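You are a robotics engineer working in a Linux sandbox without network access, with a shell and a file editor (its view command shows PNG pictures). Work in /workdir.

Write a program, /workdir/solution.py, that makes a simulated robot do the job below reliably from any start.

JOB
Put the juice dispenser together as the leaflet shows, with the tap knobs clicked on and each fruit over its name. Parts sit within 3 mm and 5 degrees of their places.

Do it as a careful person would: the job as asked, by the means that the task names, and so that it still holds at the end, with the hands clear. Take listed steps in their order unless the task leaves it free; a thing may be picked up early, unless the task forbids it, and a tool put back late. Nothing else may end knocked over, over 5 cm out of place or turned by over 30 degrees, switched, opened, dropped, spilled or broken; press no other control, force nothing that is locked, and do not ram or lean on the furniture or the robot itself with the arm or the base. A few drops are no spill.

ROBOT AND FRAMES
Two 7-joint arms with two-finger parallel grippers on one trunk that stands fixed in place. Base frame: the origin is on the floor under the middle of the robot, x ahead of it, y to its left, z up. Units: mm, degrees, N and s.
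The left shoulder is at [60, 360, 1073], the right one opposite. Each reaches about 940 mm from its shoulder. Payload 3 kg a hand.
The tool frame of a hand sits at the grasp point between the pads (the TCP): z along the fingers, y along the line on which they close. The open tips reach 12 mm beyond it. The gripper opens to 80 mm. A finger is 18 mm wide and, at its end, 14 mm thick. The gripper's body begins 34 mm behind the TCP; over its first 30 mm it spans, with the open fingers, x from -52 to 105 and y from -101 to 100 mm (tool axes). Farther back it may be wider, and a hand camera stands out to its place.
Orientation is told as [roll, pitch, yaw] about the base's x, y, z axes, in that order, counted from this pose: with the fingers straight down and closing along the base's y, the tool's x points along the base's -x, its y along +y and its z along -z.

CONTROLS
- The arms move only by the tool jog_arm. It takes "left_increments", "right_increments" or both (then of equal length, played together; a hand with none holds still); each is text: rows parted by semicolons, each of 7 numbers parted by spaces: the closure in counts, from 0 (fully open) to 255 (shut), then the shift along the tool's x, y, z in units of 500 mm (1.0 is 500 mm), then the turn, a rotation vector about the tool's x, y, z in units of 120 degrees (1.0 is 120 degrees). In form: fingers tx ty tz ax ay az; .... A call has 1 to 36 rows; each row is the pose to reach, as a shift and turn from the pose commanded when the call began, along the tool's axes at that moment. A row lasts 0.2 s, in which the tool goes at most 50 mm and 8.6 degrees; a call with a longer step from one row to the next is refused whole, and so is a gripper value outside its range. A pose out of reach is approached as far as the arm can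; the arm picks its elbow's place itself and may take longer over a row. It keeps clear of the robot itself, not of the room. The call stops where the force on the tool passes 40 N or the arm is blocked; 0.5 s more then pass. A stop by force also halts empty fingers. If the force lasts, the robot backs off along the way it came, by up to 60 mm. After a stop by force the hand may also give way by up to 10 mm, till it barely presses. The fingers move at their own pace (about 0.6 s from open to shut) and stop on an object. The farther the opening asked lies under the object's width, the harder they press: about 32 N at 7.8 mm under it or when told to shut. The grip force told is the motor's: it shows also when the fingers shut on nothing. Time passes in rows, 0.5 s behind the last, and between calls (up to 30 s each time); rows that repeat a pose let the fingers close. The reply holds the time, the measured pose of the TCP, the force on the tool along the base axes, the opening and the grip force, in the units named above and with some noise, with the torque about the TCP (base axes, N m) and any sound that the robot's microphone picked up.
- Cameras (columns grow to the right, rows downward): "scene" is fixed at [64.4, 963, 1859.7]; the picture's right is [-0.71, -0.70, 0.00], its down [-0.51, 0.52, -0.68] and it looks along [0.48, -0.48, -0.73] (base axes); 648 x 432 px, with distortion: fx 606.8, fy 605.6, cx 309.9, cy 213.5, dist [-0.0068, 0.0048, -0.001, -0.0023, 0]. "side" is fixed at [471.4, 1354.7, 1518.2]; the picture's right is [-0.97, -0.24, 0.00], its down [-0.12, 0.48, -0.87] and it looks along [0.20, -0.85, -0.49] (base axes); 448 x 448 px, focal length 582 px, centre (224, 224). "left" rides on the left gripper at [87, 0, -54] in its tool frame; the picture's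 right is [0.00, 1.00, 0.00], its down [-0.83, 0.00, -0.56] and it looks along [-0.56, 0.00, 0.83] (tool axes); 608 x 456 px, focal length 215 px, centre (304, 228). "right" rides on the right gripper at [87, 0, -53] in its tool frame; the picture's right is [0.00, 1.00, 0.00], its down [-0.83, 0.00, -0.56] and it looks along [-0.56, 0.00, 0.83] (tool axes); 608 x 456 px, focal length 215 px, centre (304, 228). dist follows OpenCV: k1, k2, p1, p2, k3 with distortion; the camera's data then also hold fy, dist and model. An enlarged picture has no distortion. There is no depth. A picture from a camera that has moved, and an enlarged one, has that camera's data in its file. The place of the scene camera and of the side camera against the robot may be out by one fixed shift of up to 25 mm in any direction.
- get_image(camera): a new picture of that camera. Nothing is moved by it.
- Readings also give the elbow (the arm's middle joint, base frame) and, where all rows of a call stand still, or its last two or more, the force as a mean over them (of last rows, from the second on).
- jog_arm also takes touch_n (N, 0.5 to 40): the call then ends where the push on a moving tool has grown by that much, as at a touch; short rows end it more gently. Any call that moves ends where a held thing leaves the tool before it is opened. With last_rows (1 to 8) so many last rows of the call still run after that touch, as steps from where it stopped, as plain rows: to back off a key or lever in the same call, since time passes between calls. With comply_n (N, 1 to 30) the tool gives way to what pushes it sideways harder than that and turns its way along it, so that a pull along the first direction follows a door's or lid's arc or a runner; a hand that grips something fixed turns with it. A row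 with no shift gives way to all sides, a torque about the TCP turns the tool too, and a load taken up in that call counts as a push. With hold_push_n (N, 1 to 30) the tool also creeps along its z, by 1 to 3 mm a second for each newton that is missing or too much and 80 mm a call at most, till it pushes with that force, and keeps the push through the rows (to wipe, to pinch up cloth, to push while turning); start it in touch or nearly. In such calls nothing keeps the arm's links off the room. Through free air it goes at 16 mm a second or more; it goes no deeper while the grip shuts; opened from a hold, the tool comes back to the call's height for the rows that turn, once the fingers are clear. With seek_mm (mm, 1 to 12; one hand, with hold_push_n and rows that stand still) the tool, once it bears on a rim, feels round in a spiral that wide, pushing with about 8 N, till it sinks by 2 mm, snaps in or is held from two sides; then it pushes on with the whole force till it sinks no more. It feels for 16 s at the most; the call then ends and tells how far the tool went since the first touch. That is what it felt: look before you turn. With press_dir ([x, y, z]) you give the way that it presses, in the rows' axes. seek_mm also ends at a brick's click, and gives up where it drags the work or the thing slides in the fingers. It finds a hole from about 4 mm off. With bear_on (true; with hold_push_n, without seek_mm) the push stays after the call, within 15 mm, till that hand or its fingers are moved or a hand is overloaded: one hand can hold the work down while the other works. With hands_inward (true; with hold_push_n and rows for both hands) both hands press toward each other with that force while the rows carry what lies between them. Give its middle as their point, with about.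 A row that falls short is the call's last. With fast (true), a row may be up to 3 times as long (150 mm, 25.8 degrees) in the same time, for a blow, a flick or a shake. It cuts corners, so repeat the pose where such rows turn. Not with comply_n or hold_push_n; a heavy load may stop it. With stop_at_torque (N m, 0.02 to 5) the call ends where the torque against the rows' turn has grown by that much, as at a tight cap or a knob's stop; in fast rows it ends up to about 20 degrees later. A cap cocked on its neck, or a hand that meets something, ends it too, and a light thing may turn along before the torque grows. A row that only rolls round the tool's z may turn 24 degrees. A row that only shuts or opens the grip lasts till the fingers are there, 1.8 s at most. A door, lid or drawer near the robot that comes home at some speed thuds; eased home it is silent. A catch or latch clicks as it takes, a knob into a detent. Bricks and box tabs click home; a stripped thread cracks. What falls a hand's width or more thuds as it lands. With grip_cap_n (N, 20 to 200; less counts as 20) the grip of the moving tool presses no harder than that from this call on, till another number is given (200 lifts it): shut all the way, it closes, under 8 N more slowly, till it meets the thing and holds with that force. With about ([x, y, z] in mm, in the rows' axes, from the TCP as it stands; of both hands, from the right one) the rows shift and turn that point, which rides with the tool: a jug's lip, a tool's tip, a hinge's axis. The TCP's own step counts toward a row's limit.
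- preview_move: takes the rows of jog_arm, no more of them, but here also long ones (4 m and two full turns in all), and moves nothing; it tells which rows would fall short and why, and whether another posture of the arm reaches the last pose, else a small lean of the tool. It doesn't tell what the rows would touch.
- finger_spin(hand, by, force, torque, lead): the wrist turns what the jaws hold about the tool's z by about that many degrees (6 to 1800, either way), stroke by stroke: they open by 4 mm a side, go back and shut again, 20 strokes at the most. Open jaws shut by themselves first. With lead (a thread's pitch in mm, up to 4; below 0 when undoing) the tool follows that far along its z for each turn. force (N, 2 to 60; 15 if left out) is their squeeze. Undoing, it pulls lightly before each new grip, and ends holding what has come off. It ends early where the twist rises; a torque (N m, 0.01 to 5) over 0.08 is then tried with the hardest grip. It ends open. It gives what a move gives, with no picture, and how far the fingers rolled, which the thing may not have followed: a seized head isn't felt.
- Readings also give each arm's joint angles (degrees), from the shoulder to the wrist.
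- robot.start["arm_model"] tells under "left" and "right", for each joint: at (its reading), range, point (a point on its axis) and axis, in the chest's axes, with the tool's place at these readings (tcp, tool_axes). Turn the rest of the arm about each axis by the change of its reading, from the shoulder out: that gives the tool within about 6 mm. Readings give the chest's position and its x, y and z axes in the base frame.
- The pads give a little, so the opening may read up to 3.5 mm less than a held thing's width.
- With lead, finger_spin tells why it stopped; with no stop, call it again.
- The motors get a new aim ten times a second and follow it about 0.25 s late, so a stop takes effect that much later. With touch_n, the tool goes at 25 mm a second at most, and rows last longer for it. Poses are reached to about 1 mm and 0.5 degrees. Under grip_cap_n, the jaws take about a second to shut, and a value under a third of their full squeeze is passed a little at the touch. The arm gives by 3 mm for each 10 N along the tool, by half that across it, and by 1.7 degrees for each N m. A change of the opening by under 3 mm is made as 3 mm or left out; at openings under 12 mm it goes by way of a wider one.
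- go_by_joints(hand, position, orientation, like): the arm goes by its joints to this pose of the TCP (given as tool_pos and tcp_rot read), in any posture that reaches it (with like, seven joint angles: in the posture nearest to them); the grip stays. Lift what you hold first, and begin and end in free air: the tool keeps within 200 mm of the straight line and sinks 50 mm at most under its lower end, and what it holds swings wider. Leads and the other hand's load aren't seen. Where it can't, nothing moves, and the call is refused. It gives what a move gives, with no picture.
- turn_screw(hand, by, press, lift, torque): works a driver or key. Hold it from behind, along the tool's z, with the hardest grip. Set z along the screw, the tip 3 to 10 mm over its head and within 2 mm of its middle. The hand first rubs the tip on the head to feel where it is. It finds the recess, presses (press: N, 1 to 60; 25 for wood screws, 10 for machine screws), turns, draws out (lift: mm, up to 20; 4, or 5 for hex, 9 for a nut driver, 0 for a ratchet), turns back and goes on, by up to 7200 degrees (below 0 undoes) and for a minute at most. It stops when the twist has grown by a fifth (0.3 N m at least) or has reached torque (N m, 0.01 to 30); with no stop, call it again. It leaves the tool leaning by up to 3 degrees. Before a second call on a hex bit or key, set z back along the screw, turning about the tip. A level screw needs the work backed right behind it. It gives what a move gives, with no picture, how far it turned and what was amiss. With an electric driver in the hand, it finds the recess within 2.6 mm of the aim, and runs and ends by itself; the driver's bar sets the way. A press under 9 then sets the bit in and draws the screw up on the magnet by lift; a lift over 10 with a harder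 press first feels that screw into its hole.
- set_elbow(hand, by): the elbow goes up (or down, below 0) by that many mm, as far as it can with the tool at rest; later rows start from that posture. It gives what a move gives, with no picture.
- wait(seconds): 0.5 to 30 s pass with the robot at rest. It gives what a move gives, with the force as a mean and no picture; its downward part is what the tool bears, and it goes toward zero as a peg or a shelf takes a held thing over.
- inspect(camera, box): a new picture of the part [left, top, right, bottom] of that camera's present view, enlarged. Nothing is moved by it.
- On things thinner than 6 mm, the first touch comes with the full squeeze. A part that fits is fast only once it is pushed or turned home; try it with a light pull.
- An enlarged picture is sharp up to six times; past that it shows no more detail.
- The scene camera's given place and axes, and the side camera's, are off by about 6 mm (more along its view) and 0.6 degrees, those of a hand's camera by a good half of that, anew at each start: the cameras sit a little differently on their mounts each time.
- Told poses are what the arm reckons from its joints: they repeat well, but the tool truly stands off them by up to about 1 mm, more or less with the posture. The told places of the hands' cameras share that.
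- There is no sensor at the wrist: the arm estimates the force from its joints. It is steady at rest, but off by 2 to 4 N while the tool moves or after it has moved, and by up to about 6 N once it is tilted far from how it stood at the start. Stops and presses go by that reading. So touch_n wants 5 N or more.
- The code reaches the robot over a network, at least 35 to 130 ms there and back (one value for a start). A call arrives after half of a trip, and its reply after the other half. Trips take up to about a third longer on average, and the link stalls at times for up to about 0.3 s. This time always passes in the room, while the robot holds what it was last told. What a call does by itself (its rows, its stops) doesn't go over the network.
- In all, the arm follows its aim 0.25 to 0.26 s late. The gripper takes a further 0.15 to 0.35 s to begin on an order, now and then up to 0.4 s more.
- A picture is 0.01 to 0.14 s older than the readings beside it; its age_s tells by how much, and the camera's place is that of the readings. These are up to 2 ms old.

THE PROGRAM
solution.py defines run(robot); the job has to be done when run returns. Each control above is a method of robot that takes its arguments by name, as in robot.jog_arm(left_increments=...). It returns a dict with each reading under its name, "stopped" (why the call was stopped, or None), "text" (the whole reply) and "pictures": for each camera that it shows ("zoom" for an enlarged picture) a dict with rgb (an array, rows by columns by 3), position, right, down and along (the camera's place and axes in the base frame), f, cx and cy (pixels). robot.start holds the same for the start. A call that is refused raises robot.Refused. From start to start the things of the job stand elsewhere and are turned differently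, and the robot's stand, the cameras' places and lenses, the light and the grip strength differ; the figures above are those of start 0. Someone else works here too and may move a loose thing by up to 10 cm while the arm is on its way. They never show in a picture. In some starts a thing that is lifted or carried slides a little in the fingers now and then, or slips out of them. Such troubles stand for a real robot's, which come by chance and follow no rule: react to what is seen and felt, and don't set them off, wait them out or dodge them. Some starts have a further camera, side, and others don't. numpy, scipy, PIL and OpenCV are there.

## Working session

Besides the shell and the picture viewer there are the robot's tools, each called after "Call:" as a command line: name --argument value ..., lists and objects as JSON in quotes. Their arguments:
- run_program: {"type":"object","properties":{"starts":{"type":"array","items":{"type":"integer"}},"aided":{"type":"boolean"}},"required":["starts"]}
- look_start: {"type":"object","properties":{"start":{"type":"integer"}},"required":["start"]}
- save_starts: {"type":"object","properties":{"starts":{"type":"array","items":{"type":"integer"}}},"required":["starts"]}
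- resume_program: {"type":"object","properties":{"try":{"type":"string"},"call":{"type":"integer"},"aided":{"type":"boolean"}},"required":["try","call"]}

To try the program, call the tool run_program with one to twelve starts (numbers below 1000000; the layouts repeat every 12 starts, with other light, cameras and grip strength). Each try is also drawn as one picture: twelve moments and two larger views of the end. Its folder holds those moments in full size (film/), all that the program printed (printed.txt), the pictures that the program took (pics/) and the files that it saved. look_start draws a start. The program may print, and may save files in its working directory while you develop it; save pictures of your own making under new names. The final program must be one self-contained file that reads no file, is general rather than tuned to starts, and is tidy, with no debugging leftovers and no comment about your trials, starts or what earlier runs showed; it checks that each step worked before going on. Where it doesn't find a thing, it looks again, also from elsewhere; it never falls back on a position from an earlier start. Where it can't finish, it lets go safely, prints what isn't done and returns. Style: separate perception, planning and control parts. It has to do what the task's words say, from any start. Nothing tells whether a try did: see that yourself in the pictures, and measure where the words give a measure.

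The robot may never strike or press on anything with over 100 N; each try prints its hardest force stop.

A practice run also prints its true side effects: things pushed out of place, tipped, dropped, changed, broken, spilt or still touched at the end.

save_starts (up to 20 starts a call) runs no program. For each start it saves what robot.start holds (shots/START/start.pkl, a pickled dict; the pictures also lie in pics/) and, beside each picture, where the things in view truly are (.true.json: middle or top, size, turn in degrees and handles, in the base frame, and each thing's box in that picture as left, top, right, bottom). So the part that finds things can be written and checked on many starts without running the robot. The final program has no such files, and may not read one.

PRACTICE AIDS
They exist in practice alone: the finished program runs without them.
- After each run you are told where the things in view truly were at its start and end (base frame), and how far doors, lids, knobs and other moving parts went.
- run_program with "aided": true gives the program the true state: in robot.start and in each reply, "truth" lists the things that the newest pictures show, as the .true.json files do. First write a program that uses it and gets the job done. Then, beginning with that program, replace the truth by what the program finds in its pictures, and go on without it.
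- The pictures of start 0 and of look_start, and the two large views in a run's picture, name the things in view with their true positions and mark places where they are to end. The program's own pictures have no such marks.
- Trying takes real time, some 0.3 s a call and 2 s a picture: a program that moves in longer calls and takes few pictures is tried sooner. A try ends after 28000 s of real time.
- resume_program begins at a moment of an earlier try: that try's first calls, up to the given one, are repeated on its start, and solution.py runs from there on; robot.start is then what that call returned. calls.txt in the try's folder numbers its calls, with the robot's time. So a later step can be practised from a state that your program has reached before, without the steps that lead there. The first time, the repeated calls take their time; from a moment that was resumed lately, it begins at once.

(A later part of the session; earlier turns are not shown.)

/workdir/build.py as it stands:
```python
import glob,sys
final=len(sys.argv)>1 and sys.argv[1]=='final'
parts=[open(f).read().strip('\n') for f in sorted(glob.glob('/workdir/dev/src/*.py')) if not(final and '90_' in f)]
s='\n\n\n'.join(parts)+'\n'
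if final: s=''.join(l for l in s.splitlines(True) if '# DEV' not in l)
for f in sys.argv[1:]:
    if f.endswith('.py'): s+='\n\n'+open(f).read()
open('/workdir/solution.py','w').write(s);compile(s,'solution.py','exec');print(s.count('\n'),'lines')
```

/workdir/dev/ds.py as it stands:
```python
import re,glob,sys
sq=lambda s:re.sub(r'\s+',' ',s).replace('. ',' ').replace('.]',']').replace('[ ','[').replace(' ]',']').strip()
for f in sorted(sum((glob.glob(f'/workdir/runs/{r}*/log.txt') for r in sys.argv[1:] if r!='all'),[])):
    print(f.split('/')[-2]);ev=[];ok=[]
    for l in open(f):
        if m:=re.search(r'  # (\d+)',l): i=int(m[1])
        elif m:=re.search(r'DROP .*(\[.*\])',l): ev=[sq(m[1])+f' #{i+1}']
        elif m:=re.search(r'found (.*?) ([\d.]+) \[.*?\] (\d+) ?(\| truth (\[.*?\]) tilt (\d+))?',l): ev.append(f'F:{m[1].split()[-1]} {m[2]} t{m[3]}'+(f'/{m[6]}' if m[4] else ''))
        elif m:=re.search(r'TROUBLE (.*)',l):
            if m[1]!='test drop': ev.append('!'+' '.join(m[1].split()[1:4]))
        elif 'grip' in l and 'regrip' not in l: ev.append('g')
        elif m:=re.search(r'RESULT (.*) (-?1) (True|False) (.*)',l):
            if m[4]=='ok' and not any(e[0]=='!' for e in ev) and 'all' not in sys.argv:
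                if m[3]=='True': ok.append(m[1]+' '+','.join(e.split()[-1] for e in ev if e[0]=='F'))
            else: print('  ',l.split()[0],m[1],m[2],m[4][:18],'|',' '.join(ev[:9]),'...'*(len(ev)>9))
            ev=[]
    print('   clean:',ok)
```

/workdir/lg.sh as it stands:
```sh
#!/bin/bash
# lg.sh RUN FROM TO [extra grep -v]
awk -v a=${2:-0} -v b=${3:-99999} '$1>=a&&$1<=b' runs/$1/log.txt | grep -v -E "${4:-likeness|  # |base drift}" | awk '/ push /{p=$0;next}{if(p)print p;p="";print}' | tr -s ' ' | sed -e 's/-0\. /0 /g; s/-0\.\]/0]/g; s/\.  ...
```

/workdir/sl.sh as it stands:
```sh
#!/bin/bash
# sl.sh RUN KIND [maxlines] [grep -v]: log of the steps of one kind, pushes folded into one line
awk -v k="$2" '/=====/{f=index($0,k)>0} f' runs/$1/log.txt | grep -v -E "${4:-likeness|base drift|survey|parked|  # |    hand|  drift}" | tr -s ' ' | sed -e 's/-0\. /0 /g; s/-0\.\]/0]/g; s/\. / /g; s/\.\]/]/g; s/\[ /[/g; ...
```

```bash
cd /workdir; cat dev/src/70_job.py
```

```text
# ======================================================================================
# The job
# ======================================================================================


class Job:
    ATTEMPTS = 14
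    HIGH_HOVER, LOW_HOVER, SEAT_HOVER = 160.0, 17.0, 22.0
    SEATED, GENTLE_PUSH = 2.2, 9.0
    NUDGES = ((0, 0), (0, 0), (1, 0), (-1, 0), (0, 1), (0, -1), (2, 0), (-2, 0))

    def __init__(self, robot):
        self.troubles = Trouble, robot.Refused
        self.arms = {1: Arm(robot, "left", 1), -1: Arm(robot, "right", -1)}
        self.active = self.arms[1]
        self.scene = None
        self.steps, self.tried, self.found_at, self.alarms = [], [], [], 0

    def run(self):
        mango_side = self.get_bearings()
        self.steps = [(kind, station) for kind in LEAFLET for station in (1, -1)]
        self.steps += [(MANGO, mango_side), (LIME, -mango_side)]
        self.survey()
        while self.steps:
            self.do_step(*self.steps[0])
            self.steps.pop(0)
        self.review()

    def review(self):
        """Look at the finished dispenser from the front, in case a later step has disturbed an earlier one."""
        arm = self.use(self.active.side)
        arm.opening = FULL_OPENING
        self.travel(arm, lookout(to_world(self.scene.base, [-270, 0, 340]), 180 * arm.side, -20, arm.side))
        for kinds in ((GRID,), (KNOB,), (LID, *FRUITS)):
            things = [thing for kind in kinds for thing in self.scene.of(kind)]
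            view = arm.look(np.vstack([to_world(thing.pose, thing.kind.shape.corners(10)) for thing in things]))
            for thing in things:
                pose = thing.pose
                if not self.scene.track(view, thing, 5) or np.linalg.norm(thing.pose[:3, 3] - pose[:3, 3]) > 5:
                    print(f"Not done: a {thing.kind.name} no longer shows in its place.")

    def finish(self):
        """Put down what is still held and take both hands clear."""
        with contextlib.suppress(*self.troubles):
            self.free_hand(self.active)
        for arm in self.arms.values():
            with contextlib.suppress(*self.troubles):
                self.park(arm)

    # Getting about

    def travel(self, arm, stance):
        """Bring a hand, with what it holds, over everything to a stance."""
        if self.scene is None:
            return arm.follow([arm.stance, stance])
        arm.follow(Relief(self.scene).route(arm.stance, stance, arm.side, arm.load), 26 if arm.load else 45)

    def park(self, arm):
        stance = rest_stance(arm.stance, arm.side)
        if np.linalg.norm(arm.stance[:3] - stance[:3]) > 20:
            self.travel(arm, stance)
            log("  parked", arm.side, np.round(arm.joints))  # DEV
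            arm.untwist()

    def use(self, side):
        """The arm of that side in a plain posture, with the other one out of its way."""
        self.park(self.arms[-side])
        self.active = self.arms[side]
        if self.active.contorted:
            self.park(self.active)
        return self.active

    # Looking round

    def get_bearings(self):
        """Find the base and calibrate both hands on it; give the side of the mango label."""
        guess, mango_side = self.look_for_base()
        bases = {side: self.calibrate(self.use(side), guess) for side in self.arms}
        self.scene = Scene(nudged(bases[1], difference(bases[-1], bases[1], bases[1]) / 2, bases[1]))
        for side, arm in self.arms.items():
            arm.correction = self.scene.base @ inverse(bases[side])
            log("base", side, bases[side][:3, 3], round(azimuth(bases[side][:3, 0]), 2), arm.camera.grey)  # DEV
        return mango_side

    def look_for_base(self):
        for side, y in ((1, 170), (-1, -120), (1, 420), (-1, -380)):
            arm = self.use(side)
            self.travel(arm, lookout([450, y, 1080], 180 * side, -10, side))
            found = find_base(arm.look())
            if found:
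                return found
        raise Trouble("the dispenser's base is nowhere to be seen")

    def calibrate(self, arm, guess):
        side = arm.side
        outward = azimuth(to_world(guess, [0, 50 * side, 0]) - shoulder(side))
        lookouts = [([-325, 70 * side, 310], 180 * side, -10), ([-165, 210 * side, 370], outward + 100 * side, 5),
                    ([-55, 50 * side, 390], outward, 25)]
        for _ in lookouts:
            base_views, pad_views = [], []
            for eye, heading, lean in lookouts:
                stance = lookout(to_world(guess, eye), heading, lean, side)
                arm.follow([arm.stance, stance, stance])
                base_views.append(arm.look(to_world(guess, BASE.shape.skin(40))))
                pad_views = pad_views or [arm.look(to_world(arm.pose, [[0, y, 0]])) for y in (46, -46)]
            base = calibrate(arm.camera, base_views, pad_views, guess)
            if base is not None:
                return base
            log("calibration failed")  # DEV
            lookouts = lookouts[1:] + lookouts[:1]
        raise Trouble(f"the {arm.name} camera does not show the base clearly")

    def spots(self, near):
        """The places on the table to look at, beginning near a point if one is given."""
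        spots = [to_world(self.scene.base, [x, side * y, 0]) for ring in SURVEY_SPOTS for side in (-1, 1)
                 for x, y in ring]
        if near is None:
            return spots
        return [np.r_[near[:2], self.scene.table]] + sorted(spots, key=lambda spot: np.linalg.norm(spot - near))

    def overlook(self, spot, eye):
        """Bring the handier camera to a point over a spot and check what it shows; give the view, or None."""
        arm = self.use(1 if spot[1] > -60 * self.active.side else -1)
        arm.opening = FULL_OPENING
        eye = to_world(self.scene.base, np.minimum(to_local(self.scene.base, eye), [FARTHEST_LOOKOUT, np.inf, np.inf]))
        stance = lookout(eye, azimuth(spot - shoulder(arm.side)), 34, arm.side)
        if self.scene.astray and arm.stance[2] < stance[2] - 20:
            arm.follow([drawn_in(raised(arm.stance, stance[2] - arm.stance[2]), arm.side, 700)])
        route = Relief(self.scene).route(arm.stance, stance, arm.side)[:-1]
        if not arm.can_follow(route):
            return None
        arm.follow(route + route[-1:], 45)
        view = arm.look(spot + lattice([-150, 150], [-210, 210], [0]))
        self.scene.refresh(view)
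        log("overlook", np.round(spot), "missing", [kind.name for kind in self.scene.missing()])  # DEV
        return view

    def survey(self, near=None, height=350):
        """Look down on the table, place by place, until every part is accounted for."""
        for spot in self.spots(near):
            if self.scene.missing():
                self.overlook(spot, spot + height * UP)

    def recover(self, near):
        """Find the astray part, however it lies: what is suspected from one viewpoint is checked from the next."""
        scene, kind = self.scene, self.scene.astray
        sketches, box = Sketches(kind), lattice(*[[-1, 1]] * 3) * (15 + kind.shape.span / 2)
        suspects, finds, demand = [], [], scene.FOUND.get(kind, 0.62) + 0.1
        for spot, eye in [(spot, eye) for spot in self.spots(near) for eye in viewpoints(scene.base, spot)]:
            view = self.overlook(spot, eye)
            if view is None:
                continue
            standing = scene.search(view, kind, scene.holes(kind))
            if standing:
                return scene.regain(standing)
            for point, first in suspects:
                merit, pose = scene.find_fallen([first, self.active.look(point + box)], sketches, point)
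                if merit:
                    doubts = sum(np.linalg.norm(pose[:3, 3] - place) < 8 for place in self.found_at)
                    finds.append((merit - 0.1 * doubts, pose))
            merit, pose = max(finds, key=lambda find: find[0], default=(0, None))
            if merit > demand:
                log("  found", kind.name, round(merit, 2), np.round(to_world(pose, kind.shape.middle)), round(tilt(pose)), truth_error(kind, pose))  # DEV
                self.found_at.append(pose[:3, 3])
                return scene.regain(Thing(kind, pose, fallen=True))
            demand = max(demand - 0.025, 0.3)
            surface = Relief(scene).surface(spot, 1.3 * sketches.cell, kind.shape.span / 2)
            points = sketches.suspects(view, surface, scene.things, 4)
            suspects = [(point, self.active.look(point + box)) for point in points]
        raise Stuck(f"the {kind.name} is nowhere to be seen")

    def take_stock(self):
        """Find whatever is not accounted for."""
        near = self.active.stance[:3]
        if self.scene.astray:
            self.recover(near)
        self.survey(near)

    # One step of the leaflet

    def do_step(self, kind, station):
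        self.tried, self.found_at, self.alarms, troubled = [], [], 0, False
        for attempt in range(self.ATTEMPTS):
            try:
                if troubled:
                    self.free_hand(self.active)
                troubled = False
                if attempt:
                    self.take_stock()
                log("=====", kind.name, station)  # DEV
                if self.advance(kind, station):
                    return
            except self.troubles as trouble:
                print(f"{kind.name}: {trouble}")
                log("TROUBLE", trouble)  # DEV
                troubled = True
        raise Stuck(f"the {kind.name} would not go into its place")

    def advance(self, kind, station):
        """Bring a part one move nearer to its seat; True once it is both felt and seen to be there."""
        seat = self.scene.seat(kind, station)
        things = self.at_hand(kind)
        for thing in things:
            offset = to_local(seat, thing.pose[:3, 3])
            if kind.tight and np.hypot(*offset[:2]) < 6 and abs(offset[2]) < kind.entry + 4 and tilt(thing.pose) < 10:
                return self.push_on(thing, seat)
        thing, move = self.choose(sorted(things, key=lambda thing: -station * thing.pose[1, 3]), seat)
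        arm = self.fetch(thing, move)
        if move.goal.onward:
            self.set_down(arm, move.goal)
            return False
        return self.insert(arm, move.goal, seat)

    def at_hand(self, kind):
        """The loose parts of a kind; if none is known, look for one more closely, and then for a toppled one."""
        if not self.scene.loose(kind):
            self.survey(height=270)
        if not self.scene.loose(kind):
            self.scene.astray = kind
            self.recover(None)
        return self.scene.loose(kind)

    # Taking a part

    def choose(self, things, seat):
        """The first of these parts that a hand can take toward the seat, else one that is in the way; and its move."""
        for thing in things:
            planner = Planner(self.scene, thing.kind, without=[thing])
            move = self.feasible(planner, planner.plan(thing.pose, shifted(seat, thing.kind.halt * UP)))
            if move:
                return thing, move
        for thing in hindrances(self.scene, things[0]):
            planner = Planner(self.scene, thing.kind, without=[thing])
            move = self.feasible(planner, planner.removals(thing.pose, planner.picks(thing.pose)))
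            if move:
                log("  clearing", thing.kind.name)  # DEV
                return thing, move
        raise Stuck(f"no hand can take the {things[0].kind.name} to its place")

    def feasible(self, planner, moves):
        """The best of these moves that an arm can follow, or None; what has been tried in vain ranks lower."""
        refused = []
        for move in sorted(moves, key=lambda move: move.cost + 3 * sum(map(move.is_like, self.tried))):
            if len(refused) > 40 or sum(map(move.is_like, refused)) > 2:
                continue
            arm, pick, place = self.use(move.side), move.pick.stance, move.place.stance
            load = Load(planner.kind, move.hold, move.grip, pick)
            log("move", move.side, np.round(pick[:5]), np.round(place[3:5]), round(move.cost, 1), round(move.goal.onward, 1), "rough" if move.hold.rough else planner.kind.holds.index(move.hold), move.pick.opening)  # DEV
            if arm.can_follow(planner.relief.route(arm.stance, self.high_over(pick), arm.side), [pick],
                              planner.relief.route(pick, place, arm.side, load)):
                return move
            refused.append(move)
        return None

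    def high_over(self, stance):
        return raised(stance, max(self.scene.table + self.HIGH_HOVER - stance[2], 70))

    def fetch(self, thing, move):
        """Take up a loose part, looking again from high and from low above it; give the arm that holds it."""
        arm, kind, planned, pick = self.arms[move.side], thing.kind, thing.pose, move.pick.stance
        arm.opening = move.pick.opening
        self.tried.append(move)
        self.travel(arm, self.high_over(pick))
        if self.alarms < 3 and self.scene.refresh(arm.look(thing.middle + square(130)), search=False):
            self.alarms += 1
            raise Trouble("things have been moved")
        clear = kind.shape.heights(planned).max() + 20 - pick[2]
        arm.go(raised(pick, clear + self.LOW_HOVER))
        if not self.scene.track(arm.look(to_world(planned, kind.shape.corners(12))), thing, 6):
            self.scene.forget(thing)
            raise Trouble("it is no longer where it was")
        log("  track", brief(thing.pose, planned), truth_error(kind, thing.pose))  # DEV
        pick = stance_of(thing.pose @ inverse(planned) @ tool_pose(pick), arm.side)
        if np.abs(pick - move.pick.stance).max() > 6:
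            raise Trouble("it lies otherwise than it seemed to")
        aside = np.r_[sidestep(thing.pose, move.hold), 0, 0, 0]
        arm.go(raised(pick + aside, clear))
        if arm.lower(pick[2]) > 2.5 or (aside.any() and not arm.feel_along([tool_pose(pick)])):
            raise Trouble("the fingers met something on their way")
        self.grip(arm, thing, move.hold, lightly=kind.soft and move.hold.width > kind.shape.span / 2)
        arm.follow([raised(arm.stance, 42 if kind.stand else 20)], 11)
        return arm

    def grip(self, arm, thing, hold, lightly=False):
        """Close the jaws on a part; from then on it may turn up anywhere."""
        self.scene.forget(thing)
        self.scene.astray = thing.kind
        arm.set_jaws(hold.width - 16 if lightly else 0)
        log("  grip", arm.width, np.round(arm.joints))  # DEV
        if not lightly and not hold.fits(arm.width):
            raise Trouble("the fingers did not close on it")
        arm.load = Load(thing.kind, hold, centred(inverse(arm.pose) @ thing.pose, hold), arm.stance)

    # Putting a part down

    def placing(self, arm, goal):
        load = arm.load
        place = handiest(Planner(self.scene, load.kind).places(arm.side, load.hold, load.grip, goal), arm.stance)
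        if place is None:
            raise Trouble("it sits too badly in the fingers")
        return place

    def bring_near(self, arm, goal, offset):
        """Carry the held part to an offset from a goal and measure how it sits in the fingers; give the access."""
        load, place = arm.load, self.placing(arm, goal)
        for measured in (False, True, True):
            if np.abs(place.stance + offset - arm.stance).max() > 10:
                self.travel(arm, place.stance + offset)
            elif measured:
                break
            grip = find_in_hand(arm.look(to_world(arm.load_pose, load.kind.shape.corners(8))), load, arm.width)
            if grip is None and load.hold.rough:
                break
            if grip is None:
                raise Trouble("it does not show between the fingers")
            log("  in hand", brief(grip, load.grip), truth_error(load.kind, arm.pose @ grip))  # DEV
            load.grip = grip
            place = self.placing(arm, goal)
        return place

    def set_down(self, arm, goal):
        """Leave the held part at a stopover, to take it anew."""
        kind, place = arm.load.kind, self.bring_near(arm, goal, raised(np.zeros(6), 30))
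        arm.go(raised(place.stance, 12))
        arm.lower(place.stance[2] - 1.5, 2)
        self.let_go(arm, place.opening)

    def insert(self, arm, goal, seat):
        """Line the held part up with its seat by sight, push it in and let go; True if it is home."""
        kind = arm.load.kind
        above = kind.entry - kind.halt
        hover = np.r_[self.SEAT_HOVER * (UP - seat[:3, 0] * (kind in AT_WALL)) + above * UP, 0, 0, 0]
        for nudge in self.NUDGES:
            place, offset = self.bring_near(arm, goal, hover), np.zeros(3)
            if kind in CARRIERS:
                view = arm.look(seat[:3, 3] + square(80))
                offset = self.scene.carrier_offset(view, kind, seat, (kind.shape, arm.load_pose))
            aim = offset + kind.lead * turn("z", place.stance[3]) @ [*nudge, 0]
            log("  drift", brief(shifted(seat, aim), seat))  # DEV
            stance = place.stance + [*aim, 0, 0, 0]
            arm.go(raised(stance, above + 4), 12)
            log("  above", np.round(arm.joints), truth_error(kind, shifted(seat, (kind.entry + 4) * UP)))  # DEV
            home = self.push_in(arm, shifted(seat, aim), stance)
            if home and kind in WITH_PLAY:
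                self.centre(arm, raised(place.stance, 0.7), seat)
            if home or (kind.tight and arm.load_pose[2, 3] - seat[2, 3] < kind.entry - 6):
                self.let_go(arm, place.opening)
                return self.verify(arm, kind, seat, shifted(seat, offset), home and not kind.halt)
            arm.follow([raised(arm.stance, 8), raised(stance, above + 12), stance + hover], 8)
        raise Trouble("it does not go in")

    @staticmethod
    def centre(arm, stance, seat):
        """Bring a part to the middle of its play; a grid takes its pan there by a stroke either way."""
        if arm.load.kind is GRID:
            arm.feel_along([shifted(tool_pose(stance), stroke * seat[:3, 0]) for stroke in (1.3, -1.3)])
        arm.feel_along([tool_pose(stance)])

    def push_in(self, arm, seat, stance):
        kind, at_rest = arm.load.kind, arm.force[2]
        if kind is GRID and not arm.feel_along(corner_first(tool_pose(stance), kind, seat)):
            return False
        if not kind.soft:
            arm.lower(stance[2], 3)
        return self.push_home(arm, stance[2], at_rest, beyond=0 if kind.halt else 5)

    def push_home(self, arm, level, at_rest, beyond=5):
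        """Press the held part onto its seat, harder only once it has entered its fit; True if it is felt there."""
        kind = arm.load.kind
        for force in (self.GENTLE_PUSH, kind.press, min(1.5 * kind.press, 34)) if kind.tight else (kind.press,):
            snapped = arm.press(level, beyond, force, at_rest)
            gap = arm.pose[2, 3] - level
            if kind is KNOB:
                home = snapped or (force > kind.press and gap < 1.2)
            else:
                home = force >= kind.press and -4 < gap < self.SEATED
            log("  gap", round(gap, 1), snapped)  # DEV
            if home or gap > kind.tight:
                break
        arm.relax()
        return home

    def push_on(self, thing, seat):
        """Take a new grip on a part that stands in its fit, and push it on; True if it is then home."""
        kind, hold, gap = thing.kind, thing.kind.holds[0], thing.pose[2, 3] - seat[2, 3]
        shown, planner = shifted(thing.pose, -gap * UP), Planner(self.scene, kind, without=[thing])
        for side in (self.active.side, -self.active.side):
            options = [planner.twisting(tool, side, hold, shown) for tool in grasps(kind, shown, hold)]
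            access = handiest(options, self.arms[side].stance)
            if access:
                break
        else:
            raise Stuck(f"there is no room to push the {kind.name} home")
        log("  regrip", np.round(access.stance), round(access.cost, 1), access.opening, round(gap, 1))  # DEV
        arm = self.use(side)
        arm.opening = access.opening
        self.travel(arm, raised(access.stance, gap + 36))
        arm.go(raised(access.stance, gap + 24))
        if arm.lower(access.stance[2] + gap) > 2.5:
            raise Trouble("the fingers met something on their way")
        at_rest = arm.force[2]
        self.grip(arm, thing, hold)
        home = self.push_home(arm, access.stance[2], at_rest)
        self.let_go(arm, access.opening)
        return self.verify(arm, kind, seat, shown, home)

    def verify(self, arm, kind, seat, shown, felt_home):
        """Note where a part stands on its seat, which this arm sees at the pose shown; True if it is home."""
        corners = to_world(seat, kind.shape.corners(15))
        gap = self.scene.gap(arm.look(np.vstack([corners, corners + kind.tight / 2 * UP])), kind, shown)
        log("  left d", gap, truth_error(kind, seat))  # DEV
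        if gap is None:
            raise Trouble("it does not show in its place")
        home = felt_home and gap < 3.5
        self.scene.regain(Thing(kind, seat if home else shifted(shown, gap * UP), fixed=home))
        return home

    @staticmethod
    def let_go(arm, opening):
        arm.set_jaws(opening)
        arm.load = None
        arm.follow([raised(arm.stance, 15), raised(arm.stance, 55)], 16)

    def free_hand(self, arm):
        """Put a held part back where it was taken, and rise clear of whatever is near the fingers."""
        if arm.load:
            origin = arm.load.origin
            self.travel(arm, raised(origin, 45))
            arm.go(raised(origin, 40))
            arm.lower(origin[2] - 1)
        elif self.scene is None or Relief(self.scene).depth(to_world(arm.pose, hand_points(20)), 24) < -60:
            return
        self.let_go(arm, min(max(arm.width + 12, arm.opening), FULL_OPENING))


def run(robot):
    robot = Recorder(robot)  # DEV
    job = Job(robot)
    robot.job = job  # DEV
    try:
        job.run()
    except (Stuck, *job.troubles) as trouble:
        print(f"Stopped: {trouble}.")
        print("Not done:", ", ".join(kind.name for kind, _ in job.steps) or "everything")
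    job.finish()
```

```bash
cd /workdir; python3 build.py final; ls runs | tail -12; python3 dev/ds.py 027; cat dev/ed.py; cat dev/rv.py; cat dev/res.py
```

```text
2216 lines
025_start19
025_start21
026_start24
026_start31
027_start12
027_start13
027_start14
027_start15
027_start16
027_start17
027_start19
027_start21
027_start12
   1200 seal -1 FAILED the seal is | [-23 330 203] #175 F:knob 0.82 t0 F:bowl 0.55 t81/84 F:knob 0.86 t0 F:lime 0.92 t0 F:block 0.69 t0 F:bowl 0.92 t0/0 F:knob 0.84 t0 
   1641 bearing 1 FAILED the bearing | g !left arm was F:bearing 0.84 t0/0 g !left arm was F:bearing 0.78 t0/0 g !left arm was F:bearing 0.67 t0/0 ...
   1945 bearing -1 FAILED no hand can | [-22 -137 224] #524 F:bearing 0.73 t75/90 g F:bowl 0.83 t0/0 !have been moved F:bowl 0.83 t0/0 !lies otherwise than g !sits too badly ...
   2143 piston 1 FAILED the piston  | !left arm was !left arm was !left arm was !left arm was !left arm was !left arm was !left arm was !left arm does !left arm does ...
   2239 lid 1 ok | [44 301 120] #654 F:lid 0.96 t0/0 !left arm does g 
   2327 mango 1 FAILED the mango i | [-45 -288 132] #672 
   clean: ['drip pan t6/6', 'drip pan t2/0', 'drip grid t1/0', 'drip grid t180/180,t180/180,t90/90', 'seal t0,t1/180']
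027_start13
   1612 bearing 1 ok | [-101 326 89] #190 F:bearing 0.9 t88/90 g F:bearing 0.95 t92/90 g !sits too badly F:bearing 0.82 t89/90 g !sits too badly ...
   2044 paddle 1 ok | [-24 235 248] #348 F:paddle 0.76 t111/111 !fingers met something !fingers met something !fingers met something g F:paddle 0.81 t0/0 g 
   2085 paddle -1 FAILED no hand can | [-0 -72 365] #392 F:paddle 0.66 t31/31 
   2886 lid -1 FAILED no hand can |  
   clean: ['drip pan t1/0', 'drip pan t6/6', 'drip grid t0/0', 'drip grid t6/0', 'seal t0,t0/180,t0/0,t0,t0,t0/0,t0,t0/0,t0,t0,t0,t0/0,t0,t0/180', 'piston t83/82,t82/82', 'knob t0', 'knob t82', 'lid t178/180', 'mango t96/98,t83/84']
027_start14
   366 drip grid -1 ok | !is no longer F:grid 0.87 t0/0 g 
   1067 bearing -1 FAILED no hand can | [-93 359 231] #126 F:knob 0.75 t0 F:knob 0.84 t0 F:bowl 0.48 t91/90 F:bearing 0.85 t90/90 
   1565 knob 1 FAILED no hand can | [-75 -154 170] #398 F:knob 0.91 t82 
   clean: ['drip pan t6/7', 'drip pan t6/7', 'seal t1/0', 'bearing t89/90', 'bowl t0/0', 'paddle t17/18', 'piston t164', 'lid t176/174']
027_start15
   792 seal -1 FAILED the seal is | [-65 354 203] #85 F:block 0.7 t0 F:bowl 0.64 t44/45 F:block 0.64 t0 F:piston 0.82 t0/0 
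   931 bearing -1 FAILED no hand can |  
   1182 knob 1 FAILED no hand can | [-87 -6 210] #169 F:knob 0.73 t165 
   clean: ['drip pan t4/5', 'drip grid t0/0', 'seal t0,t31/149', 'bearing t45/135']
027_start16
   978 bearing -1 ok | [20 318 202] #102 F:bowl 0.87 t0/0 g F:bowl 0.88 t0/0 g F:bearing 0.95 t89/90 g !sits too badly F:bearing 0.91 t90/90 ...
   1161 bowl 1 FAILED the bowl is | [-13 150 330] #149 F:lid 0.93 t0/0 
   1600 paddle 1 ok | [-5 95 308] #242 F:paddle 0.73 t111/111 g !fingers did not F:paddle 0.72 t111/111 g !fingers did not F:paddle 0.85 t120/120 g ...
   1870 paddle -1 ok | [-33 -230 272] #308 F:knob 0.86 t0 F:paddle 0.71 t111/111 g F:paddle 0.7 t111/111 !fingers met something g F:paddle 0.75 t0/0 g 
   3424 lime -1 FAILED the lime wo | [-6 22 311] #431 F:lime 0.68 t25 !lies otherwise than !lies otherwise than !lies otherwise than !lies otherwise than g F:lime 0.75 t75 g ...
   clean: ['drip pan t1/0', 'seal t52/52', 'bearing t90/90', 'piston t82', 'lid t0/0']
027_start17
   1338 paddle 1 ok | [-48 321 180] #221 F:paddle 0.78 t111/111 !left arm does !fingers met something !fingers met something g F:paddle 0.77 t0/0 g 
   1642 piston -1 FAILED no hand can |  
   clean: ['drip pan t5/6', 'bearing t0/0', 'bowl t1/0', 'paddle t0/0', 'piston t22/22', 'knob t179,t77', 'lid t0/0', 'lid t0/0', 'lime t85']
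027_start19
   1002 bearing -1 ok | [-127 399 125] #101 F:paddle 0.84 t0/0 g F:bearing 0.95 t91/90 g !sits too badly F:bearing 0.87 t89/90 g !sits too badly ...
   1412 piston 1 FAILED the piston  | [-72 235 246] #207 
   1641 piston -1 FAILED the piston  | g !does not show 
   clean: ['drip grid t0/0', 'seal t0/0', 'bearing t87/90', 'bowl t0/0', 'lid t0/0', 'lid t0/0', 'lime t155,t75']
027_start21
   741 drip grid 1 ok | [-154 94 76] #45 F:grid 0.88 t173/173 g !sits too badly F:grid 0.73 t173/173 g F:grid 0.9 t180/180 g F:grid 0.77 t90/90 ...
   1144 bearing 1 ok | !is no longer F:bearing 0.95 t0/0 g !slipped out of F:bearing 0.88 t0/0 g 
   1802 piston 1 ok | [-95 72 247] #232 F:piston 0.62 t82/82 g F:piston 0.7 t82/82 !left arm does g 
   2722 lime -1 ok | [-4 -1 352] #397 F:lime 0.9 t11/0 g !does not go F:lime 0.81 t10/0 g 
   clean: ['drip pan t5/6', 'seal t0/0', 'bowl t0/0', 'paddle t111/111,t0/0', 'piston t82', 'knob t178,t82', 'lid t0/0', 'mango t0/0']
import glob
def F(k): return glob.glob(f'/workdir/dev/src/{k}*.py')[0]
def sub(k,a,b):
    s=open(F(k)).read();assert s.count(a)==1,(k,a,s.count(a));open(F(k),'w').write(s.replace(a,b))
def between(k,a,b,new):
    s=open(F(k)).read();assert s.count(a)==1,(k,a,s.count(a));i=s.index(a);j=s.index(b,i+1) if b else len(s);open(F(k),'w').write(s[:i]+new+s[j:])
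exec(open('/workdir/dev/dv.py').read())
KN={k.name:k for k in SEARCH_ORDER+[BASE]}
import functools
@functools.lru_cache(maxsize=3)
def recs(run):
    out=[]
    with open(f'/workdir/runs/{run}/views.pkl','rb') as f:
        try:
            while 1: out.append(pickle.load(f))
        except Exception: pass
    return out
def RV(run,i):
    d=recs(run)[i];p=dict(d['picture'],rgb=cv2.imdecode(d['picture']['rgb'],1))
    v=View(p,Camera(d['mount'],d['grey']),d['tool'][:3,3],d['opening']);v.tool=d['tool'];v.meta=p;v.rec=d;v.truth=d['truth']
    if d['things']:
        v.scene=Scene(d['things'][0][1]);v.scene.things=[Thing(KN[n],q,f) for n,q,f in d['things']]
    v.held=Thing(KN[d['held'][0]],d['held'][1]) if d['held'] else None
    return v
def over(v):
    it=[(t.kind.shape,t.pose) for t in getattr(v,'scene',Scene(np.eye(4))).things]
    if v.held: it.append((v.held.kind.shape,v.tool@v.held.pose))
    im=v.meta['rgb'].copy()
    for sh,pose in it:
        o=Outline(v,sh,pose,[b for b in it if b[1] is not pose])
        for p,f in zip(o.pixels,o.outer): cv2.circle(im,(int(p[0]*8),int(p[1]*8)),6,(255,0,255) if f else (0,255,255),-1,cv2.LINE_AA,3)
    return im
if sys.argv[0].endswith('rv.py'):
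    ims=[];raw='raw' in sys.argv
    for a in sys.argv[1:]:
        if a=='raw': continue
        if '_' in a: run=a;continue
        v=RV(run,int(a));im=v.meta['rgb'].copy() if raw else over(v);cv2.putText(im,a,(4,20),0,.7,(255,255,255),2);ims.append(im)
    mont(ims,min(len(ims),2 if len(ims) in(2,4) else 3 if len(ims)<10 else 4),size=(1500,1150))
def crop(v,shape,p,n=360,over=True,pad=1.25,blockers=()):
    px=v.project(to_world(p,shape.skin(10.)));c=(px.min(0)+px.max(0))/2;r=np.ptp(px,axis=0).max()/2*pad;k=n/2/r
    im=cv2.warpAffine(v.meta['rgb'],np.array([[k,0,n/2-k*c[0]],[0,k,n/2-k*c[1]]]),(n,n),flags=cv2.INTER_CUBIC)
    if over:
        o=Outline(v,shape,p,blockers)
        for q,f in zip((o.pixels-c)*k+n/2,o.outer): cv2.circle(im,(int(q[0]*8),int(q[1]*8)),6,(255,0,255) if f else (0,255,255),-1,cv2.LINE_AA,3)
    return im
def fixm(v):
    m=v.camera.mount;v.camera.mount=nudged(m,np.r_[.63,0,.82,0,np.radians(-.15),0],make_pose(m[:3,3]));return v
# res.py RUN VIEW body.py : build a solution that restores the job's state at that view, then runs trial(job)
import sys,pickle,re,subprocess,numpy as np
run,iv,body=sys.argv[1],int(sys.argv[2]),sys.argv[3]
R=[]
with open(f'/workdir/runs/{run}/views.pkl','rb') as f:
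    try:
        while 1: R.append(pickle.load(f))
    except Exception: pass
L=open(f'/workdir/runs/{run}/log.txt').read()
bases={int(m[1]):([float(x) for x in m[2].split()],float(m[3]),[float(x) for x in m[4].split()]) for m in re.finditer(r' base (-?1) \[(.*?)\] (\S+) \[(.*?)\]',L)}
mounts={s:next(d['mount'] for d in R[::-1] if np.allclose(d['grey'],b[2],atol=.02)).tolist() for s,b in bases.items()}
d=R[iv]
st=dict(things=[(n,p.tolist(),f) for n,p,f in d['things']],bases=bases,mounts=mounts,held=d['held'] and (d['held'][0],d['held'][1].tolist()))
open('/tmp/res_.py','w').write(f'''
STATE = {st!r}
def run(robot):
    robot = Recorder(robot); job = Job(robot); robot.job = job
    KN = {{k.name: k for k in SEARCH_ORDER + [BASE]}}
    job.scene = Scene(np.array(STATE["things"][0][1]))
    job.scene.things = [Thing(KN[n], np.array(p), f) for n, p, f in STATE["things"]]
    for s, arm in job.arms.items():
        xyz, yaw, grey = STATE["bases"][s]
        arm.camera = Camera(np.array(STATE["mounts"][s]), np.array(grey)); arm.opening = arm.width
        arm.correction = job.scene.base @ inverse(make_pose(xyz, turn("z", yaw)))
    trial(job)
'''+open(body).read())
subprocess.run(['python3','/workdir/build.py','/tmp/res_.py'])
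pics=[l.split()[0] for l in open(f'/workdir/runs/{run}/calls.txt') if 'inspect' in l or 'get_image' in l]
print('view',iv,'is call',pics[iv])
```

```bash
cd /workdir; grep -n "DROP seal" runs/027_start12/log.txt runs/027_start15/log.txt; grep -n "DROP bearing" runs/027_start14/log.txt; ./lg.sh 027_start15 470 620 "  # |base drift|suspect|fallen" | head -70
```

```text
runs/027_start12/log.txt:595:   814 DROP seal [-40. 132. 229.] 16 25
runs/027_start15/log.txt:333:   452 DROP seal [-97. 194. 162.] 11 26
468:   626 DROP bearing [ -0.  72. 235.] 24 30
 488 likeness knob [0.85 1] d[2 1.2 0] r[0 0 0]
 488 likeness mango [0.89 0.87] d[1.2 0.7 0] r[0 0 0]
 488 likeness paddle [0.76 1] d[1.9 0.8 0] r[0 0 0]
 488 likeness block [0.88 0.83] d[1.5 0.6 0] r[0 0 0.2]
 488 likeness seal [0.86 1] d[1.2 -0.3 0] r[0 0 0]
 488 likeness bearing [0.92 1] d[1.4 -0.5 0] r[0 0 0]
 493 likeness seal [0.97 1] d[1.1 -0.8 0] r[0 0 0]
 493 track d[1.1 -0.8 0] r[0 0 0] | truth [-1.9 0.7 -0.1] tilt 0 yaw -81.0
 500 ! stopped in row 3 (left hand): the held thing left the tool; the commanded pose is now the measured o ['stopped in row 3 (left hand): the held thing left the tool; the commanded pose i
 501 grip 41.2 [37 75 18 60 -58 13 -137]
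 510 hand 0.99 d[0 -0.1 -0.4] r[0 0 -0.1]
 510 hand 0.99 d[0 -0.1 -0.4] r[0 0 -0.1]
 510 hand 0.99 d[-0.1 -0.1 -0.3] r[0.1 -0.1 -0.1]
 510 in hand d[0 -0.1 -0.4] r[0 0 -0.1] | truth [0.2 -0.3 -0.3] tilt 0 yaw -51.0
 510 drift d[0 0 0] r[0 0 0]
 514 above [-7 34 19 105 -50 6 -142] | truth [0.1 -0.4 -2.1] tilt 2 yaw -51.0
 532 push [772.9 172.2 913.2] [-1 -2 7] 54.8
 532 gap 0.2 False
 538 push [773 172.2 913] [-1 0 13] 54.8
 538 gap -0.0 False
 543 seat [-0.7 2.8 7.2 11.5 15.9 24.4 24.9 25.3 28.9 32.2 40 41.8 45.8 51.7 0] [0.53 0.49 0.45 0.49 0.49 0.97 0.96 0.97 0.63 0.6 0.63 0.53 0.31 0.27 0.57]
 543 left d 25.320219948060867 | truth [0.1 -1.4 23.9] tilt 2 yaw -52.0
 543 ===== seal 1
 543 regrip [774 170 887 75 50 0] 6.7 69.5 25.3
 556 grip 55.1 [36 54 -16 68 -38 74 -64]
 573 push [774.8 169.9 888.4] [-1 2 11] 55.1
 573 gap 1.4 False
 578 push [775 170 885.8] [-6 4 26] 54.8
 578 gap -1.2 False
 583 seat [-0.9 1.7 4.6 8 14.8 19.3 20.1 24.5 30.2 32.1 38.6 40.5 43.7 50.2 0] [0.98 0.69 0.48 0.08 0.13 0.16 0.17 0.35 0.18 0.33 0.47 0.55 0.42 0.29 0.96]
 583 left d -0.942150465622035 | truth [1.1 -0.4 -0.1] tilt 0 yaw -53.0
 583 RESULT seal 1 True ok
 583 ===== seal -1
 583 move 1 [834 398 857 15 12] [24 12] 15.1 15.0 0 17.0
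 583 clearing bowl
 602 likeness lime [0.89 0.72] d[0.8 -0.1 0] r[0 0 0]
 602 likeness bowl [0.83 0.91] d[0.4 -0.2 0] r[0 0 0]
 602 likeness paddle [0.77 0.73] d[-0.2 0.2 0] r[0 0 -0.1]
 602 likeness lid [0.89 0.79] d[0.7 0.3 0] r[0 0 0]
 604 likeness bowl [0.77 0.82] d[0.3 -0.2 0] r[0 0 0]
 604 track d[0.3 -0.2 0] r[0 0 0] | truth [0 -1.1 -0.1] tilt 0 yaw -90.0
 611 grip 3.3 [-11 51 12 78 -17 42 -158]
 614 DROP bowl [-65 354 203] 8 20
 618 TROUBLE test drop
```

```bash
cd /workdir; ./sl.sh 027_start13 "bearing 1" 75 "likeness|overlook|parked|  # |suspect|  fallen|  drift|====="
```

```text
 1152 move 1 [666 346 756 0 12] [0 12] 1.7 0 0 27.5
 1161 track d[-0.2 0 0] r[0 0 0] | truth [0 0.9 0.5] tilt 0 yaw -111.0
 1168 grip 13.3 [10 39 -6 120 17 10 -192]
 1170 DROP bearing [-101 326 89] 3 26
 1174 TROUBLE test drop
 1198 found bearing 0.9 [681 312 747] 88 | truth [-1 0.9 -2.3] tilt 90 yaw -156.0
 1222 untwist [106 -30 -119 93 -27 73 -143]
 1226 -> [-25 18 0 94 0 69 -160]
 1226 move 1 [676 313 754 -15 12] [49 8] 18.1 9.6 rough 34.0
 1235 track d[0.3 -0.4 0] r[0 0 0.3] | truth [-1.4 1.3 -2.3] tilt 90 yaw -156.0
 1241 grip 18.4 [-8 41 10 117 -15 12 -180]
 1246 hand 0.86 d[0 -0.3 -0.3] r[0.1 0 -0.1]
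 1246 hand 0.8 d[0.3 -0.2 -0.3] r[0.1 2.6 -0.1]
 1246 hand 0.97 d[-1.7 -0.3 0.9] r[0.2 -0.9 -0.1]
 1246 in hand d[-1.7 -0.3 0.9] r[0.2 -0.9 -0.1] | truth [-0.5 0.5 -0.9] tilt 93 yaw -94.0
 1251 ! touch
 1262 found bearing 0.95 [604 346 746] 92 | truth [-0.1 0.4 -2.2] tilt 90 yaw -92.0
 1262 move 1 [612 345 756 178 30] [225 -58] 4.9 0 0 27.5
 1276 track d[-0.7 -0.1 0] r[0 0 0.3] | truth [0.6 0.5 -2.2] tilt 90 yaw -92.0
 1281 grip 12.2 [-13 47 17 97 -13 68 8]
 1282 TROUBLE it sits too badly in the fingers
 1325 found bearing 0.82 [605 345 746] 89 | truth [-0.6 -0.2 -2.2] tilt 90 yaw -92.0
 1325 move 1 [618 345 756 178 30] [225 -61] 7.6 0 1 27.5
 1342 track d[-1 0.2 0] r[0 0 0.4] | truth [0.4 -0.4 -2.2] tilt 90 yaw -92.0
 1349 grip 11.9 [-22 50 26 96 -21 70 13]
 1350 TROUBLE it sits too badly in the fingers
 1355 ! touch
 1417 untwist [107 -30 -121 92 -26 73 -144]
 1422 -> [-25 18 0 94 0 69 -160]
 1426 found bearing 0.77 [604 345 746] 91 | truth [-0.3 0.4 -2.4] tilt 90 yaw -92.0
 1426 move 1 [613 344 756 178 30] [225 -59] 5.0 0 0 27.5
 1448 track d[-1.1 0.3 0] r[0 0 0.2] | truth [0.8 0.1 -2.4] tilt 90 yaw -92.0
 1454 grip 12.1 [-137 -62 130 95 43 79 -26]
 1455 TROUBLE it sits too badly in the fingers
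 1469 untwist [-152 -38 109 90 37 78 -48]
 1473 -> [-26 18 0 92 0 70 -27]
 1524 untwist [26 33 -64 92 30 75 -178]
 1527 -> [-25 18 0 93 0 69 -160]
 1532 found bearing 0.89 [605 346 746] 89 | truth [-0.7 0 -2.3] tilt 90 yaw -92.0
 1532 move 1 [613 346 756 -2 -30] [45 59] 7.5 0 0 27.5
 1549 track d[2.1 -0.1 0] r[0 0 0.4] | truth [-2.7 0 -2.3] tilt 90 yaw -92.0
 1555 grip 12.1 [-6 46 8 97 -6 68 -176]
 1563 hand 0.95 d[0.1 0 0.8] r[0 0.3 0]
 1563 hand 0.86 d[0.5 0 1] r[0 2 0]
 1563 hand 0.8 d[2.1 0 0] r[0 2.7 0]
 1563 in hand d[0.1 0 0.8] r[0 0.3 0] | truth [-0.9 0.6 -2.2] tilt 1 yaw 0.0
 1567 above [50 47 -24 80 -52 56 -70] | truth [0.3 0.2 -2.5] tilt 1 yaw 0.0
 1568 ! touch
   push 950.1:2,0,0 948.4:0,1,7 947.1:3,0,6 946.1:4,-2,7 945.1:0,1,9 944.4:2,1,7 943.3:-1,2,8 942.5:6,0,9 941.8:2,1,4 940.7:2,0,10 939.4:-1,0,9 938.9:2,-1,10 939:3,0,6 938.6:2,2,11 w12.1
 1600 gap 1.8 False
   push 938.6:2,2,11 937.2:-1,0,18 933.8:-1,2,19 933.8:-2,2,24 933.8:-3,3,29 w12.2
 1607 gap -3.0 False
 1612 seat [0.1 3.6 7.6 11.4 14.7 19.4 0] [0.95 0.98 0.62 0.6 0.68 0.62 0.99]
 1612 left d -1.1368683772161603e-13 | truth [0.3 0.2 0.5] tilt 0 yaw -2.0
 1612 RESULT bearing 1 True ok
```

```bash
cd /workdir; ./sl.sh 027_start13 "paddle 1" 48 "likeness|overlook|parked|  # |suspect|  fallen|  drift|=====|untwist|  ->|    hand" | tail -n +4; echo; ./sl.sh 027_start16 "paddle 1" 40 "likeness|overlook|parked|  # |suspect|  fallen|  drift|=====|untwist|  ->|    hand" | tail -n +4
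```

```text
 1796 DROP paddle [-24 235 248] 11 31
 1800 TROUBLE test drop
 1808 found paddle 0.76 [582 162 763] 111 | truth [-0.4 -0.6 -41.6] tilt 111 yaw 133.0
 1808 move 1 [592 180 758 243 44] [51 -55] 13.3 4.4 2 27.5
 1856 track d[-0.6 -0.5 0] r[0 0 0.1] | truth [0.3 -0.2 -41.6] tilt 111 yaw 133.0
 1862 ! touch
 1862 TROUBLE the fingers met something on their way
 1865 move 1 [591 180 758 243 44] [51 -55] 13.3 4.4 2 27.5
 1886 track d[-0.5 -0.2 0] r[0 0 0.4] | truth [1 -0.1 -41.6] tilt 111 yaw 134.0
 1889 ! touch
 1889 TROUBLE the fingers met something on their way
 1892 move 1 [590 180 758 244 44] [51 -55] 13.4 4.4 2 27.5
 1912 track d[0.1 -1.3 0] r[0 0 0.5] | truth [0.3 -0.1 -41.6] tilt 111 yaw 134.0
 1917 ! touch
 1917 TROUBLE the fingers met something on their way
 1920 move 1 [599 198 756 244 44] [51 -55] 20.2 4.4 0 27.5
 1942 track d[-0.6 -1.1 0] r[0 0 0.3] | truth [0.2 -0.1 -41.6] tilt 111 yaw 135.0
 1951 grip 12.8 [-2 43 9 108 44 55 37]
 1960 in hand d[-0.2 -0.6 0.3] r[0.7 -0.2 0] | truth [0 0.6 -4.4] tilt 12 yaw 5.0
 1998 found paddle 0.81 [692 449 789] 0 | truth [0.2 0 0.7] tilt 0 yaw 6.0
 1998 move 1 [691 449 835 6 22] [0 22] 0.3 0 0 27.5
 2019 track d[-0.4 -1 0] r[0 0 -0.1] | truth [0.6 1 0.7] tilt 0 yaw 6.0
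 2026 grip 13.0 [-13 31 4 123 -7 4 -177]
 2034 in hand d[-1.1 -0.5 -0.7] r[0 -0.7 0.7] | truth [0.7 0 0.5] tilt 0 yaw -5.0
 2036 above [21 33 2 88 -16 38 -145] | truth [1.3 0.2 -0.5] tilt 1 yaw -4.0
   push 984.7:0,-1,0 984.7:-1,-1,7 w13.0
 2040 gap 0.5 False
 2044 seat [0 0] [0.36 0.77]
 2044 left d -0.0 | truth [1.3 0.2 0.5] tilt 0 yaw -4.0
 2044 RESULT paddle 1 True ok

 1240 DROP paddle [-5 95 308] 22 29
 1244 TROUBLE test drop
 1253 found paddle 0.73 [831 196 763] 111 | truth [0.9 -0.7 -41.5] tilt 111 yaw 119.0
 1253 move 1 [843 208 799 285 38] [151 39] 23.7 15.1 rough 78.0
 1292 track d[0.4 -0.5 0] r[0 0 -0.2] | truth [0.6 -0.4 -41.5] tilt 111 yaw 119.0
 1299 grip 9.4 [19 66 -24 62 72 60 73]
 1299 TROUBLE the fingers did not close on it
 1318 found paddle 0.72 [813 185 763] 111 | truth [0.8 -0.9 -41.4] tilt 111 yaw 121.0
 1318 move 1 [824 196 799 270 30] [134 31] 23.2 15.1 rough 80.0
 1357 track d[-0.5 -0.6 0] r[0 0 0.2] | truth [1.2 -0.1 -41.4] tilt 111 yaw 121.0
 1364 grip 3.1 [6 64 0 61 35 57 76]
 1364 TROUBLE the fingers did not close on it
 1382 found paddle 0.85 [824 193 769] 120 | truth [0.3 0.1 -25.7] tilt 120 yaw 90.0
 1382 move 1 [824 205 814 270 22] [275 22] 20.6 15.0 rough 17.0
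 1434 track d[-0.1 -0.4 0] r[0 0 0.1] | truth [0.4 0.6 -25.7] tilt 120 yaw 90.0
 1442 grip 3.1 [-8 64 25 63 -1 54 94]
 1449 in hand d[0.1 -0.3 1.5] r[-0.2 0.2 0.1] | truth [1.1 -0.1 -25.4] tilt 120 yaw 94.0
 1472 found paddle 0.88 [619 405 769] 119 | truth [0.7 -0.3 -25.6] tilt 120 yaw 95.0
 1472 move 1 [621 387 762 95 44] [95 -63] 9.8 4.4 2 27.5
 1511 track d[-0.4 0.8 0] r[0 0 0.1] | truth [1.1 -1.1 -25.6] tilt 120 yaw 95.0
 1520 grip 12.5 [-117 -67 124 114 17 40 -78]
 1526 in hand d[-0.3 0.1 1] r[0.2 -1 0.1] | truth [0.9 0.7 -0.4] tilt 10 yaw -85.0
 1531 ! touch
 1550 found paddle 0.76 [617 413 790] 0 | truth [1 -0.2 0.5] tilt 0 yaw -85.0
 1550 move 1 [616 413 835 5 22] [0 22] 0.4 0 0 27.5
 1574 track d[-0.4 -0.3 0] r[0 0 0.1] | truth [1.4 0.1 0.5] tilt 0 yaw -85.0
 1581 grip 12.9 [-6 23 1 138 2 -4 -183]
 1588 in hand d[0 0.3 -0.1] r[-0.2 0 0] | truth [0.5 0 0.1] tilt 0 yaw -90.0
 1592 above [29 34 -7 87 -8 40 -152] | truth [0.9 0.2 -0.7] tilt 1 yaw -90.0
   push 984.4:0,2,0 984.2:-1,3,7 w12.9
 1596 gap 0.3 False
 1600 seat [0 0] [0.77 0.79]
 1600 left d -0.0 | truth [0.9 -0.8 0.3] tilt 0 yaw -90.0
 1600 RESULT paddle 1 True ok
```

```bash
cd /workdir; grep -n -E "^ +(1862|1889|1917) +!" runs/027_start13/log.txt | cut -c1-330; head -3 runs/027_start13/calls.txt; awk '$2>1850 && $2<1866' runs/027_start13/calls.txt | cut -c1-200 | head; cat dev/dv.py | head -30; cat dev/p3.py
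```

```text
1665:  1862     ! stopped in row 9 (left hand): the force on the tool changed by as much as was asked; the commanded p ["stopped in row 9 (left hand): the force on the tool changed by as much as was asked; the commanded pose now lies on the row's line, as far along as the tool got"]
1674:  1889     ! stopped in row 9 (left hand): the force on the tool changed by as much as was asked; the commanded p ["stopped in row 9 (left hand): the force on the tool changed by as much as was asked; the commanded pose now lies on the row's line, as far along as the tool got"]
1683:  1917     ! stopped in row 9 (left hand): the force on the tool changed by as much as was asked; the commanded p ["stopped in row 9 (left hand): the force on the tool changed by as much as was asked; the commanded pose now lies on the row's line, as far along as the tool got"]
1 3.6 s jog_arm
2 4.7 s jog_arm
3 4.8 s get_image
1117 1853.4 s jog_arm
1118 1853.5 s inspect
1119 1855.1 s jog_arm
1120 1856.1 s jog_arm
1121 1856.2 s inspect
1122 1857.4 s jog_arm
1123 1858.4 s jog_arm
1124 1859.4 s jog_arm
1125 1861.8 s jog_arm
1126 1863.5 s jog_arm
import sys,pickle,glob,json,time,os
os.environ['OMP_NUM_THREADS']='1'
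from PIL import Image
for f in sorted(glob.glob('/workdir/dev/src/*.py')): exec(compile(open(f).read(),f,'exec'))
np.set_printoptions(precision=2,suppress=True,linewidth=190)
def ld(n):
    d=pickle.load(open(n+'.pkl','rb'));d['rgb']=np.array(Image.open(n+'.png').convert('RGB'));return d
def LV(n,cam):
    p=ld(n);v=View(p,cam,p['tcp'],p['width']);v.truth=p.get('truth');v.meta=p;return v
def draw(v,items,k=1,blockers=()):
    im=cv2.resize(np.clip(v.rgb,0,255).astype(np.uint8),None,fx=k,fy=k,interpolation=cv2.INTER_CUBIC)
    for sh,pose in items:
        o=Outline(v,sh,pose,blockers)
        for p,f in zip(o.pixels,o.outer): cv2.circle(im,(int(round(((p[0]+.5)*k-.5)*8)),int(round(((p[1]+.5)*k-.5)*8))),7,(255,0,255) if f else (0,255,255),-1,cv2.LINE_AA,3)
    return im
def mont(ims,n,out='/tmp/m.png',size=(1600,1200)):
    h=max(i.shape[0] for i in ims);w=max(i.shape[1] for i in ims);M=Image.new('RGB',(w*n,h*((len(ims)+n-1)//n)))
    for k,i in enumerate(ims): M.paste(Image.fromarray(i),(k%n*w,k//n*h))
    M.thumbnail(size);M.save(out)
Y0={s:0 if s in(1,2,4,10) else 200 if s==7 else 100 for s in range(12)}
def six(p,ref=np.eye(4),frame=None):
    d=difference(p,ref,ref if frame is None else frame);d[3:]=np.degrees(d[3:]);return d
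exec(open('/workdir/dev/p1.py').read())
def upto(s,kind,st):
    sc=scene_of(s)
    for k,t in STEPS:
        th=max([x for x in sc.of(k) if not x.fixed],key=lambda x:t*x.pose[1,3]);sc.things.remove(th)
        if (k,t)==(kind,st): return sc,th
        sc.things.append(Thing(k,sc.seat(k,t),True))
def case(kind,seed):
    rng=np.random.default_rng(seed)
    s=rng.integers(12);st=1 if kind is MANGO else -1 if kind is LIME else rng.choice([1,-1]);sc,th=upto(s,kind,st);R=Relief(sc);seat=sc.seat(kind,st)
    rests=kind.rests+[r for r in kind.rests if 20<tilt(r)<160]*2;rest=rests[rng.integers(len(rests))]
    while 1:
        p=th.middle+(seat[:3,3]-th.middle)*rng.random()+rng.normal(0,50,3);p[2]=sc.table
        pose=make_pose(p,turn('z',rng.uniform(0,360)))@rest
        if R.depth(to_world(pose,kind.shape.skin(3)),1)<1 and to_local(sc.base,p)[0]>-225: break
    T=Thing(kind,pose);sc.things.append(T);return sc,T,seat
if sys.argv[0].endswith('p3.py'):
 N=int(sys.argv[1])
 for name in sys.argv[2:]:
  if name=='full': continue
  kind=[k for k in SEARCH_ORDER if k.name.endswith(name)][0];t=time.time();bad=[];moves=[]
  for i in range(N):
    sc,T,seat=case(kind,i);P=Planner(sc,kind,[T])
    if not P.picks(T.pose) and not P.picks(T.pose,True):
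        e=Scene(sc.base);e.things=[]
        bad.append(f"{i}:{'crowd' if Planner(e,kind).picks(T.pose,True) else 'reach'}{np.round(to_local(sc.base,T.middle)[:2]).astype(int).tolist()}t{tilt(T.pose):.0f}a{azimuth(T.pose[:3,2]):.0f}")
    elif 'full' in sys.argv:
        M=P.plan(T.pose,shifted(seat,kind.halt*UP))
        if not M: bad.append(f"{i}:noplan{np.round(to_local(sc.base,T.middle)[:2]).astype(int).tolist()}t{tilt(T.pose):.0f}a{azimuth(T.pose[:3,2]):.0f}")
        else: moves.append(round(M[0].cost))
  print(name,len(bad),'/',N,*bad,sorted(moves),'%.0fs'%(time.time()-t),flush=True)
```

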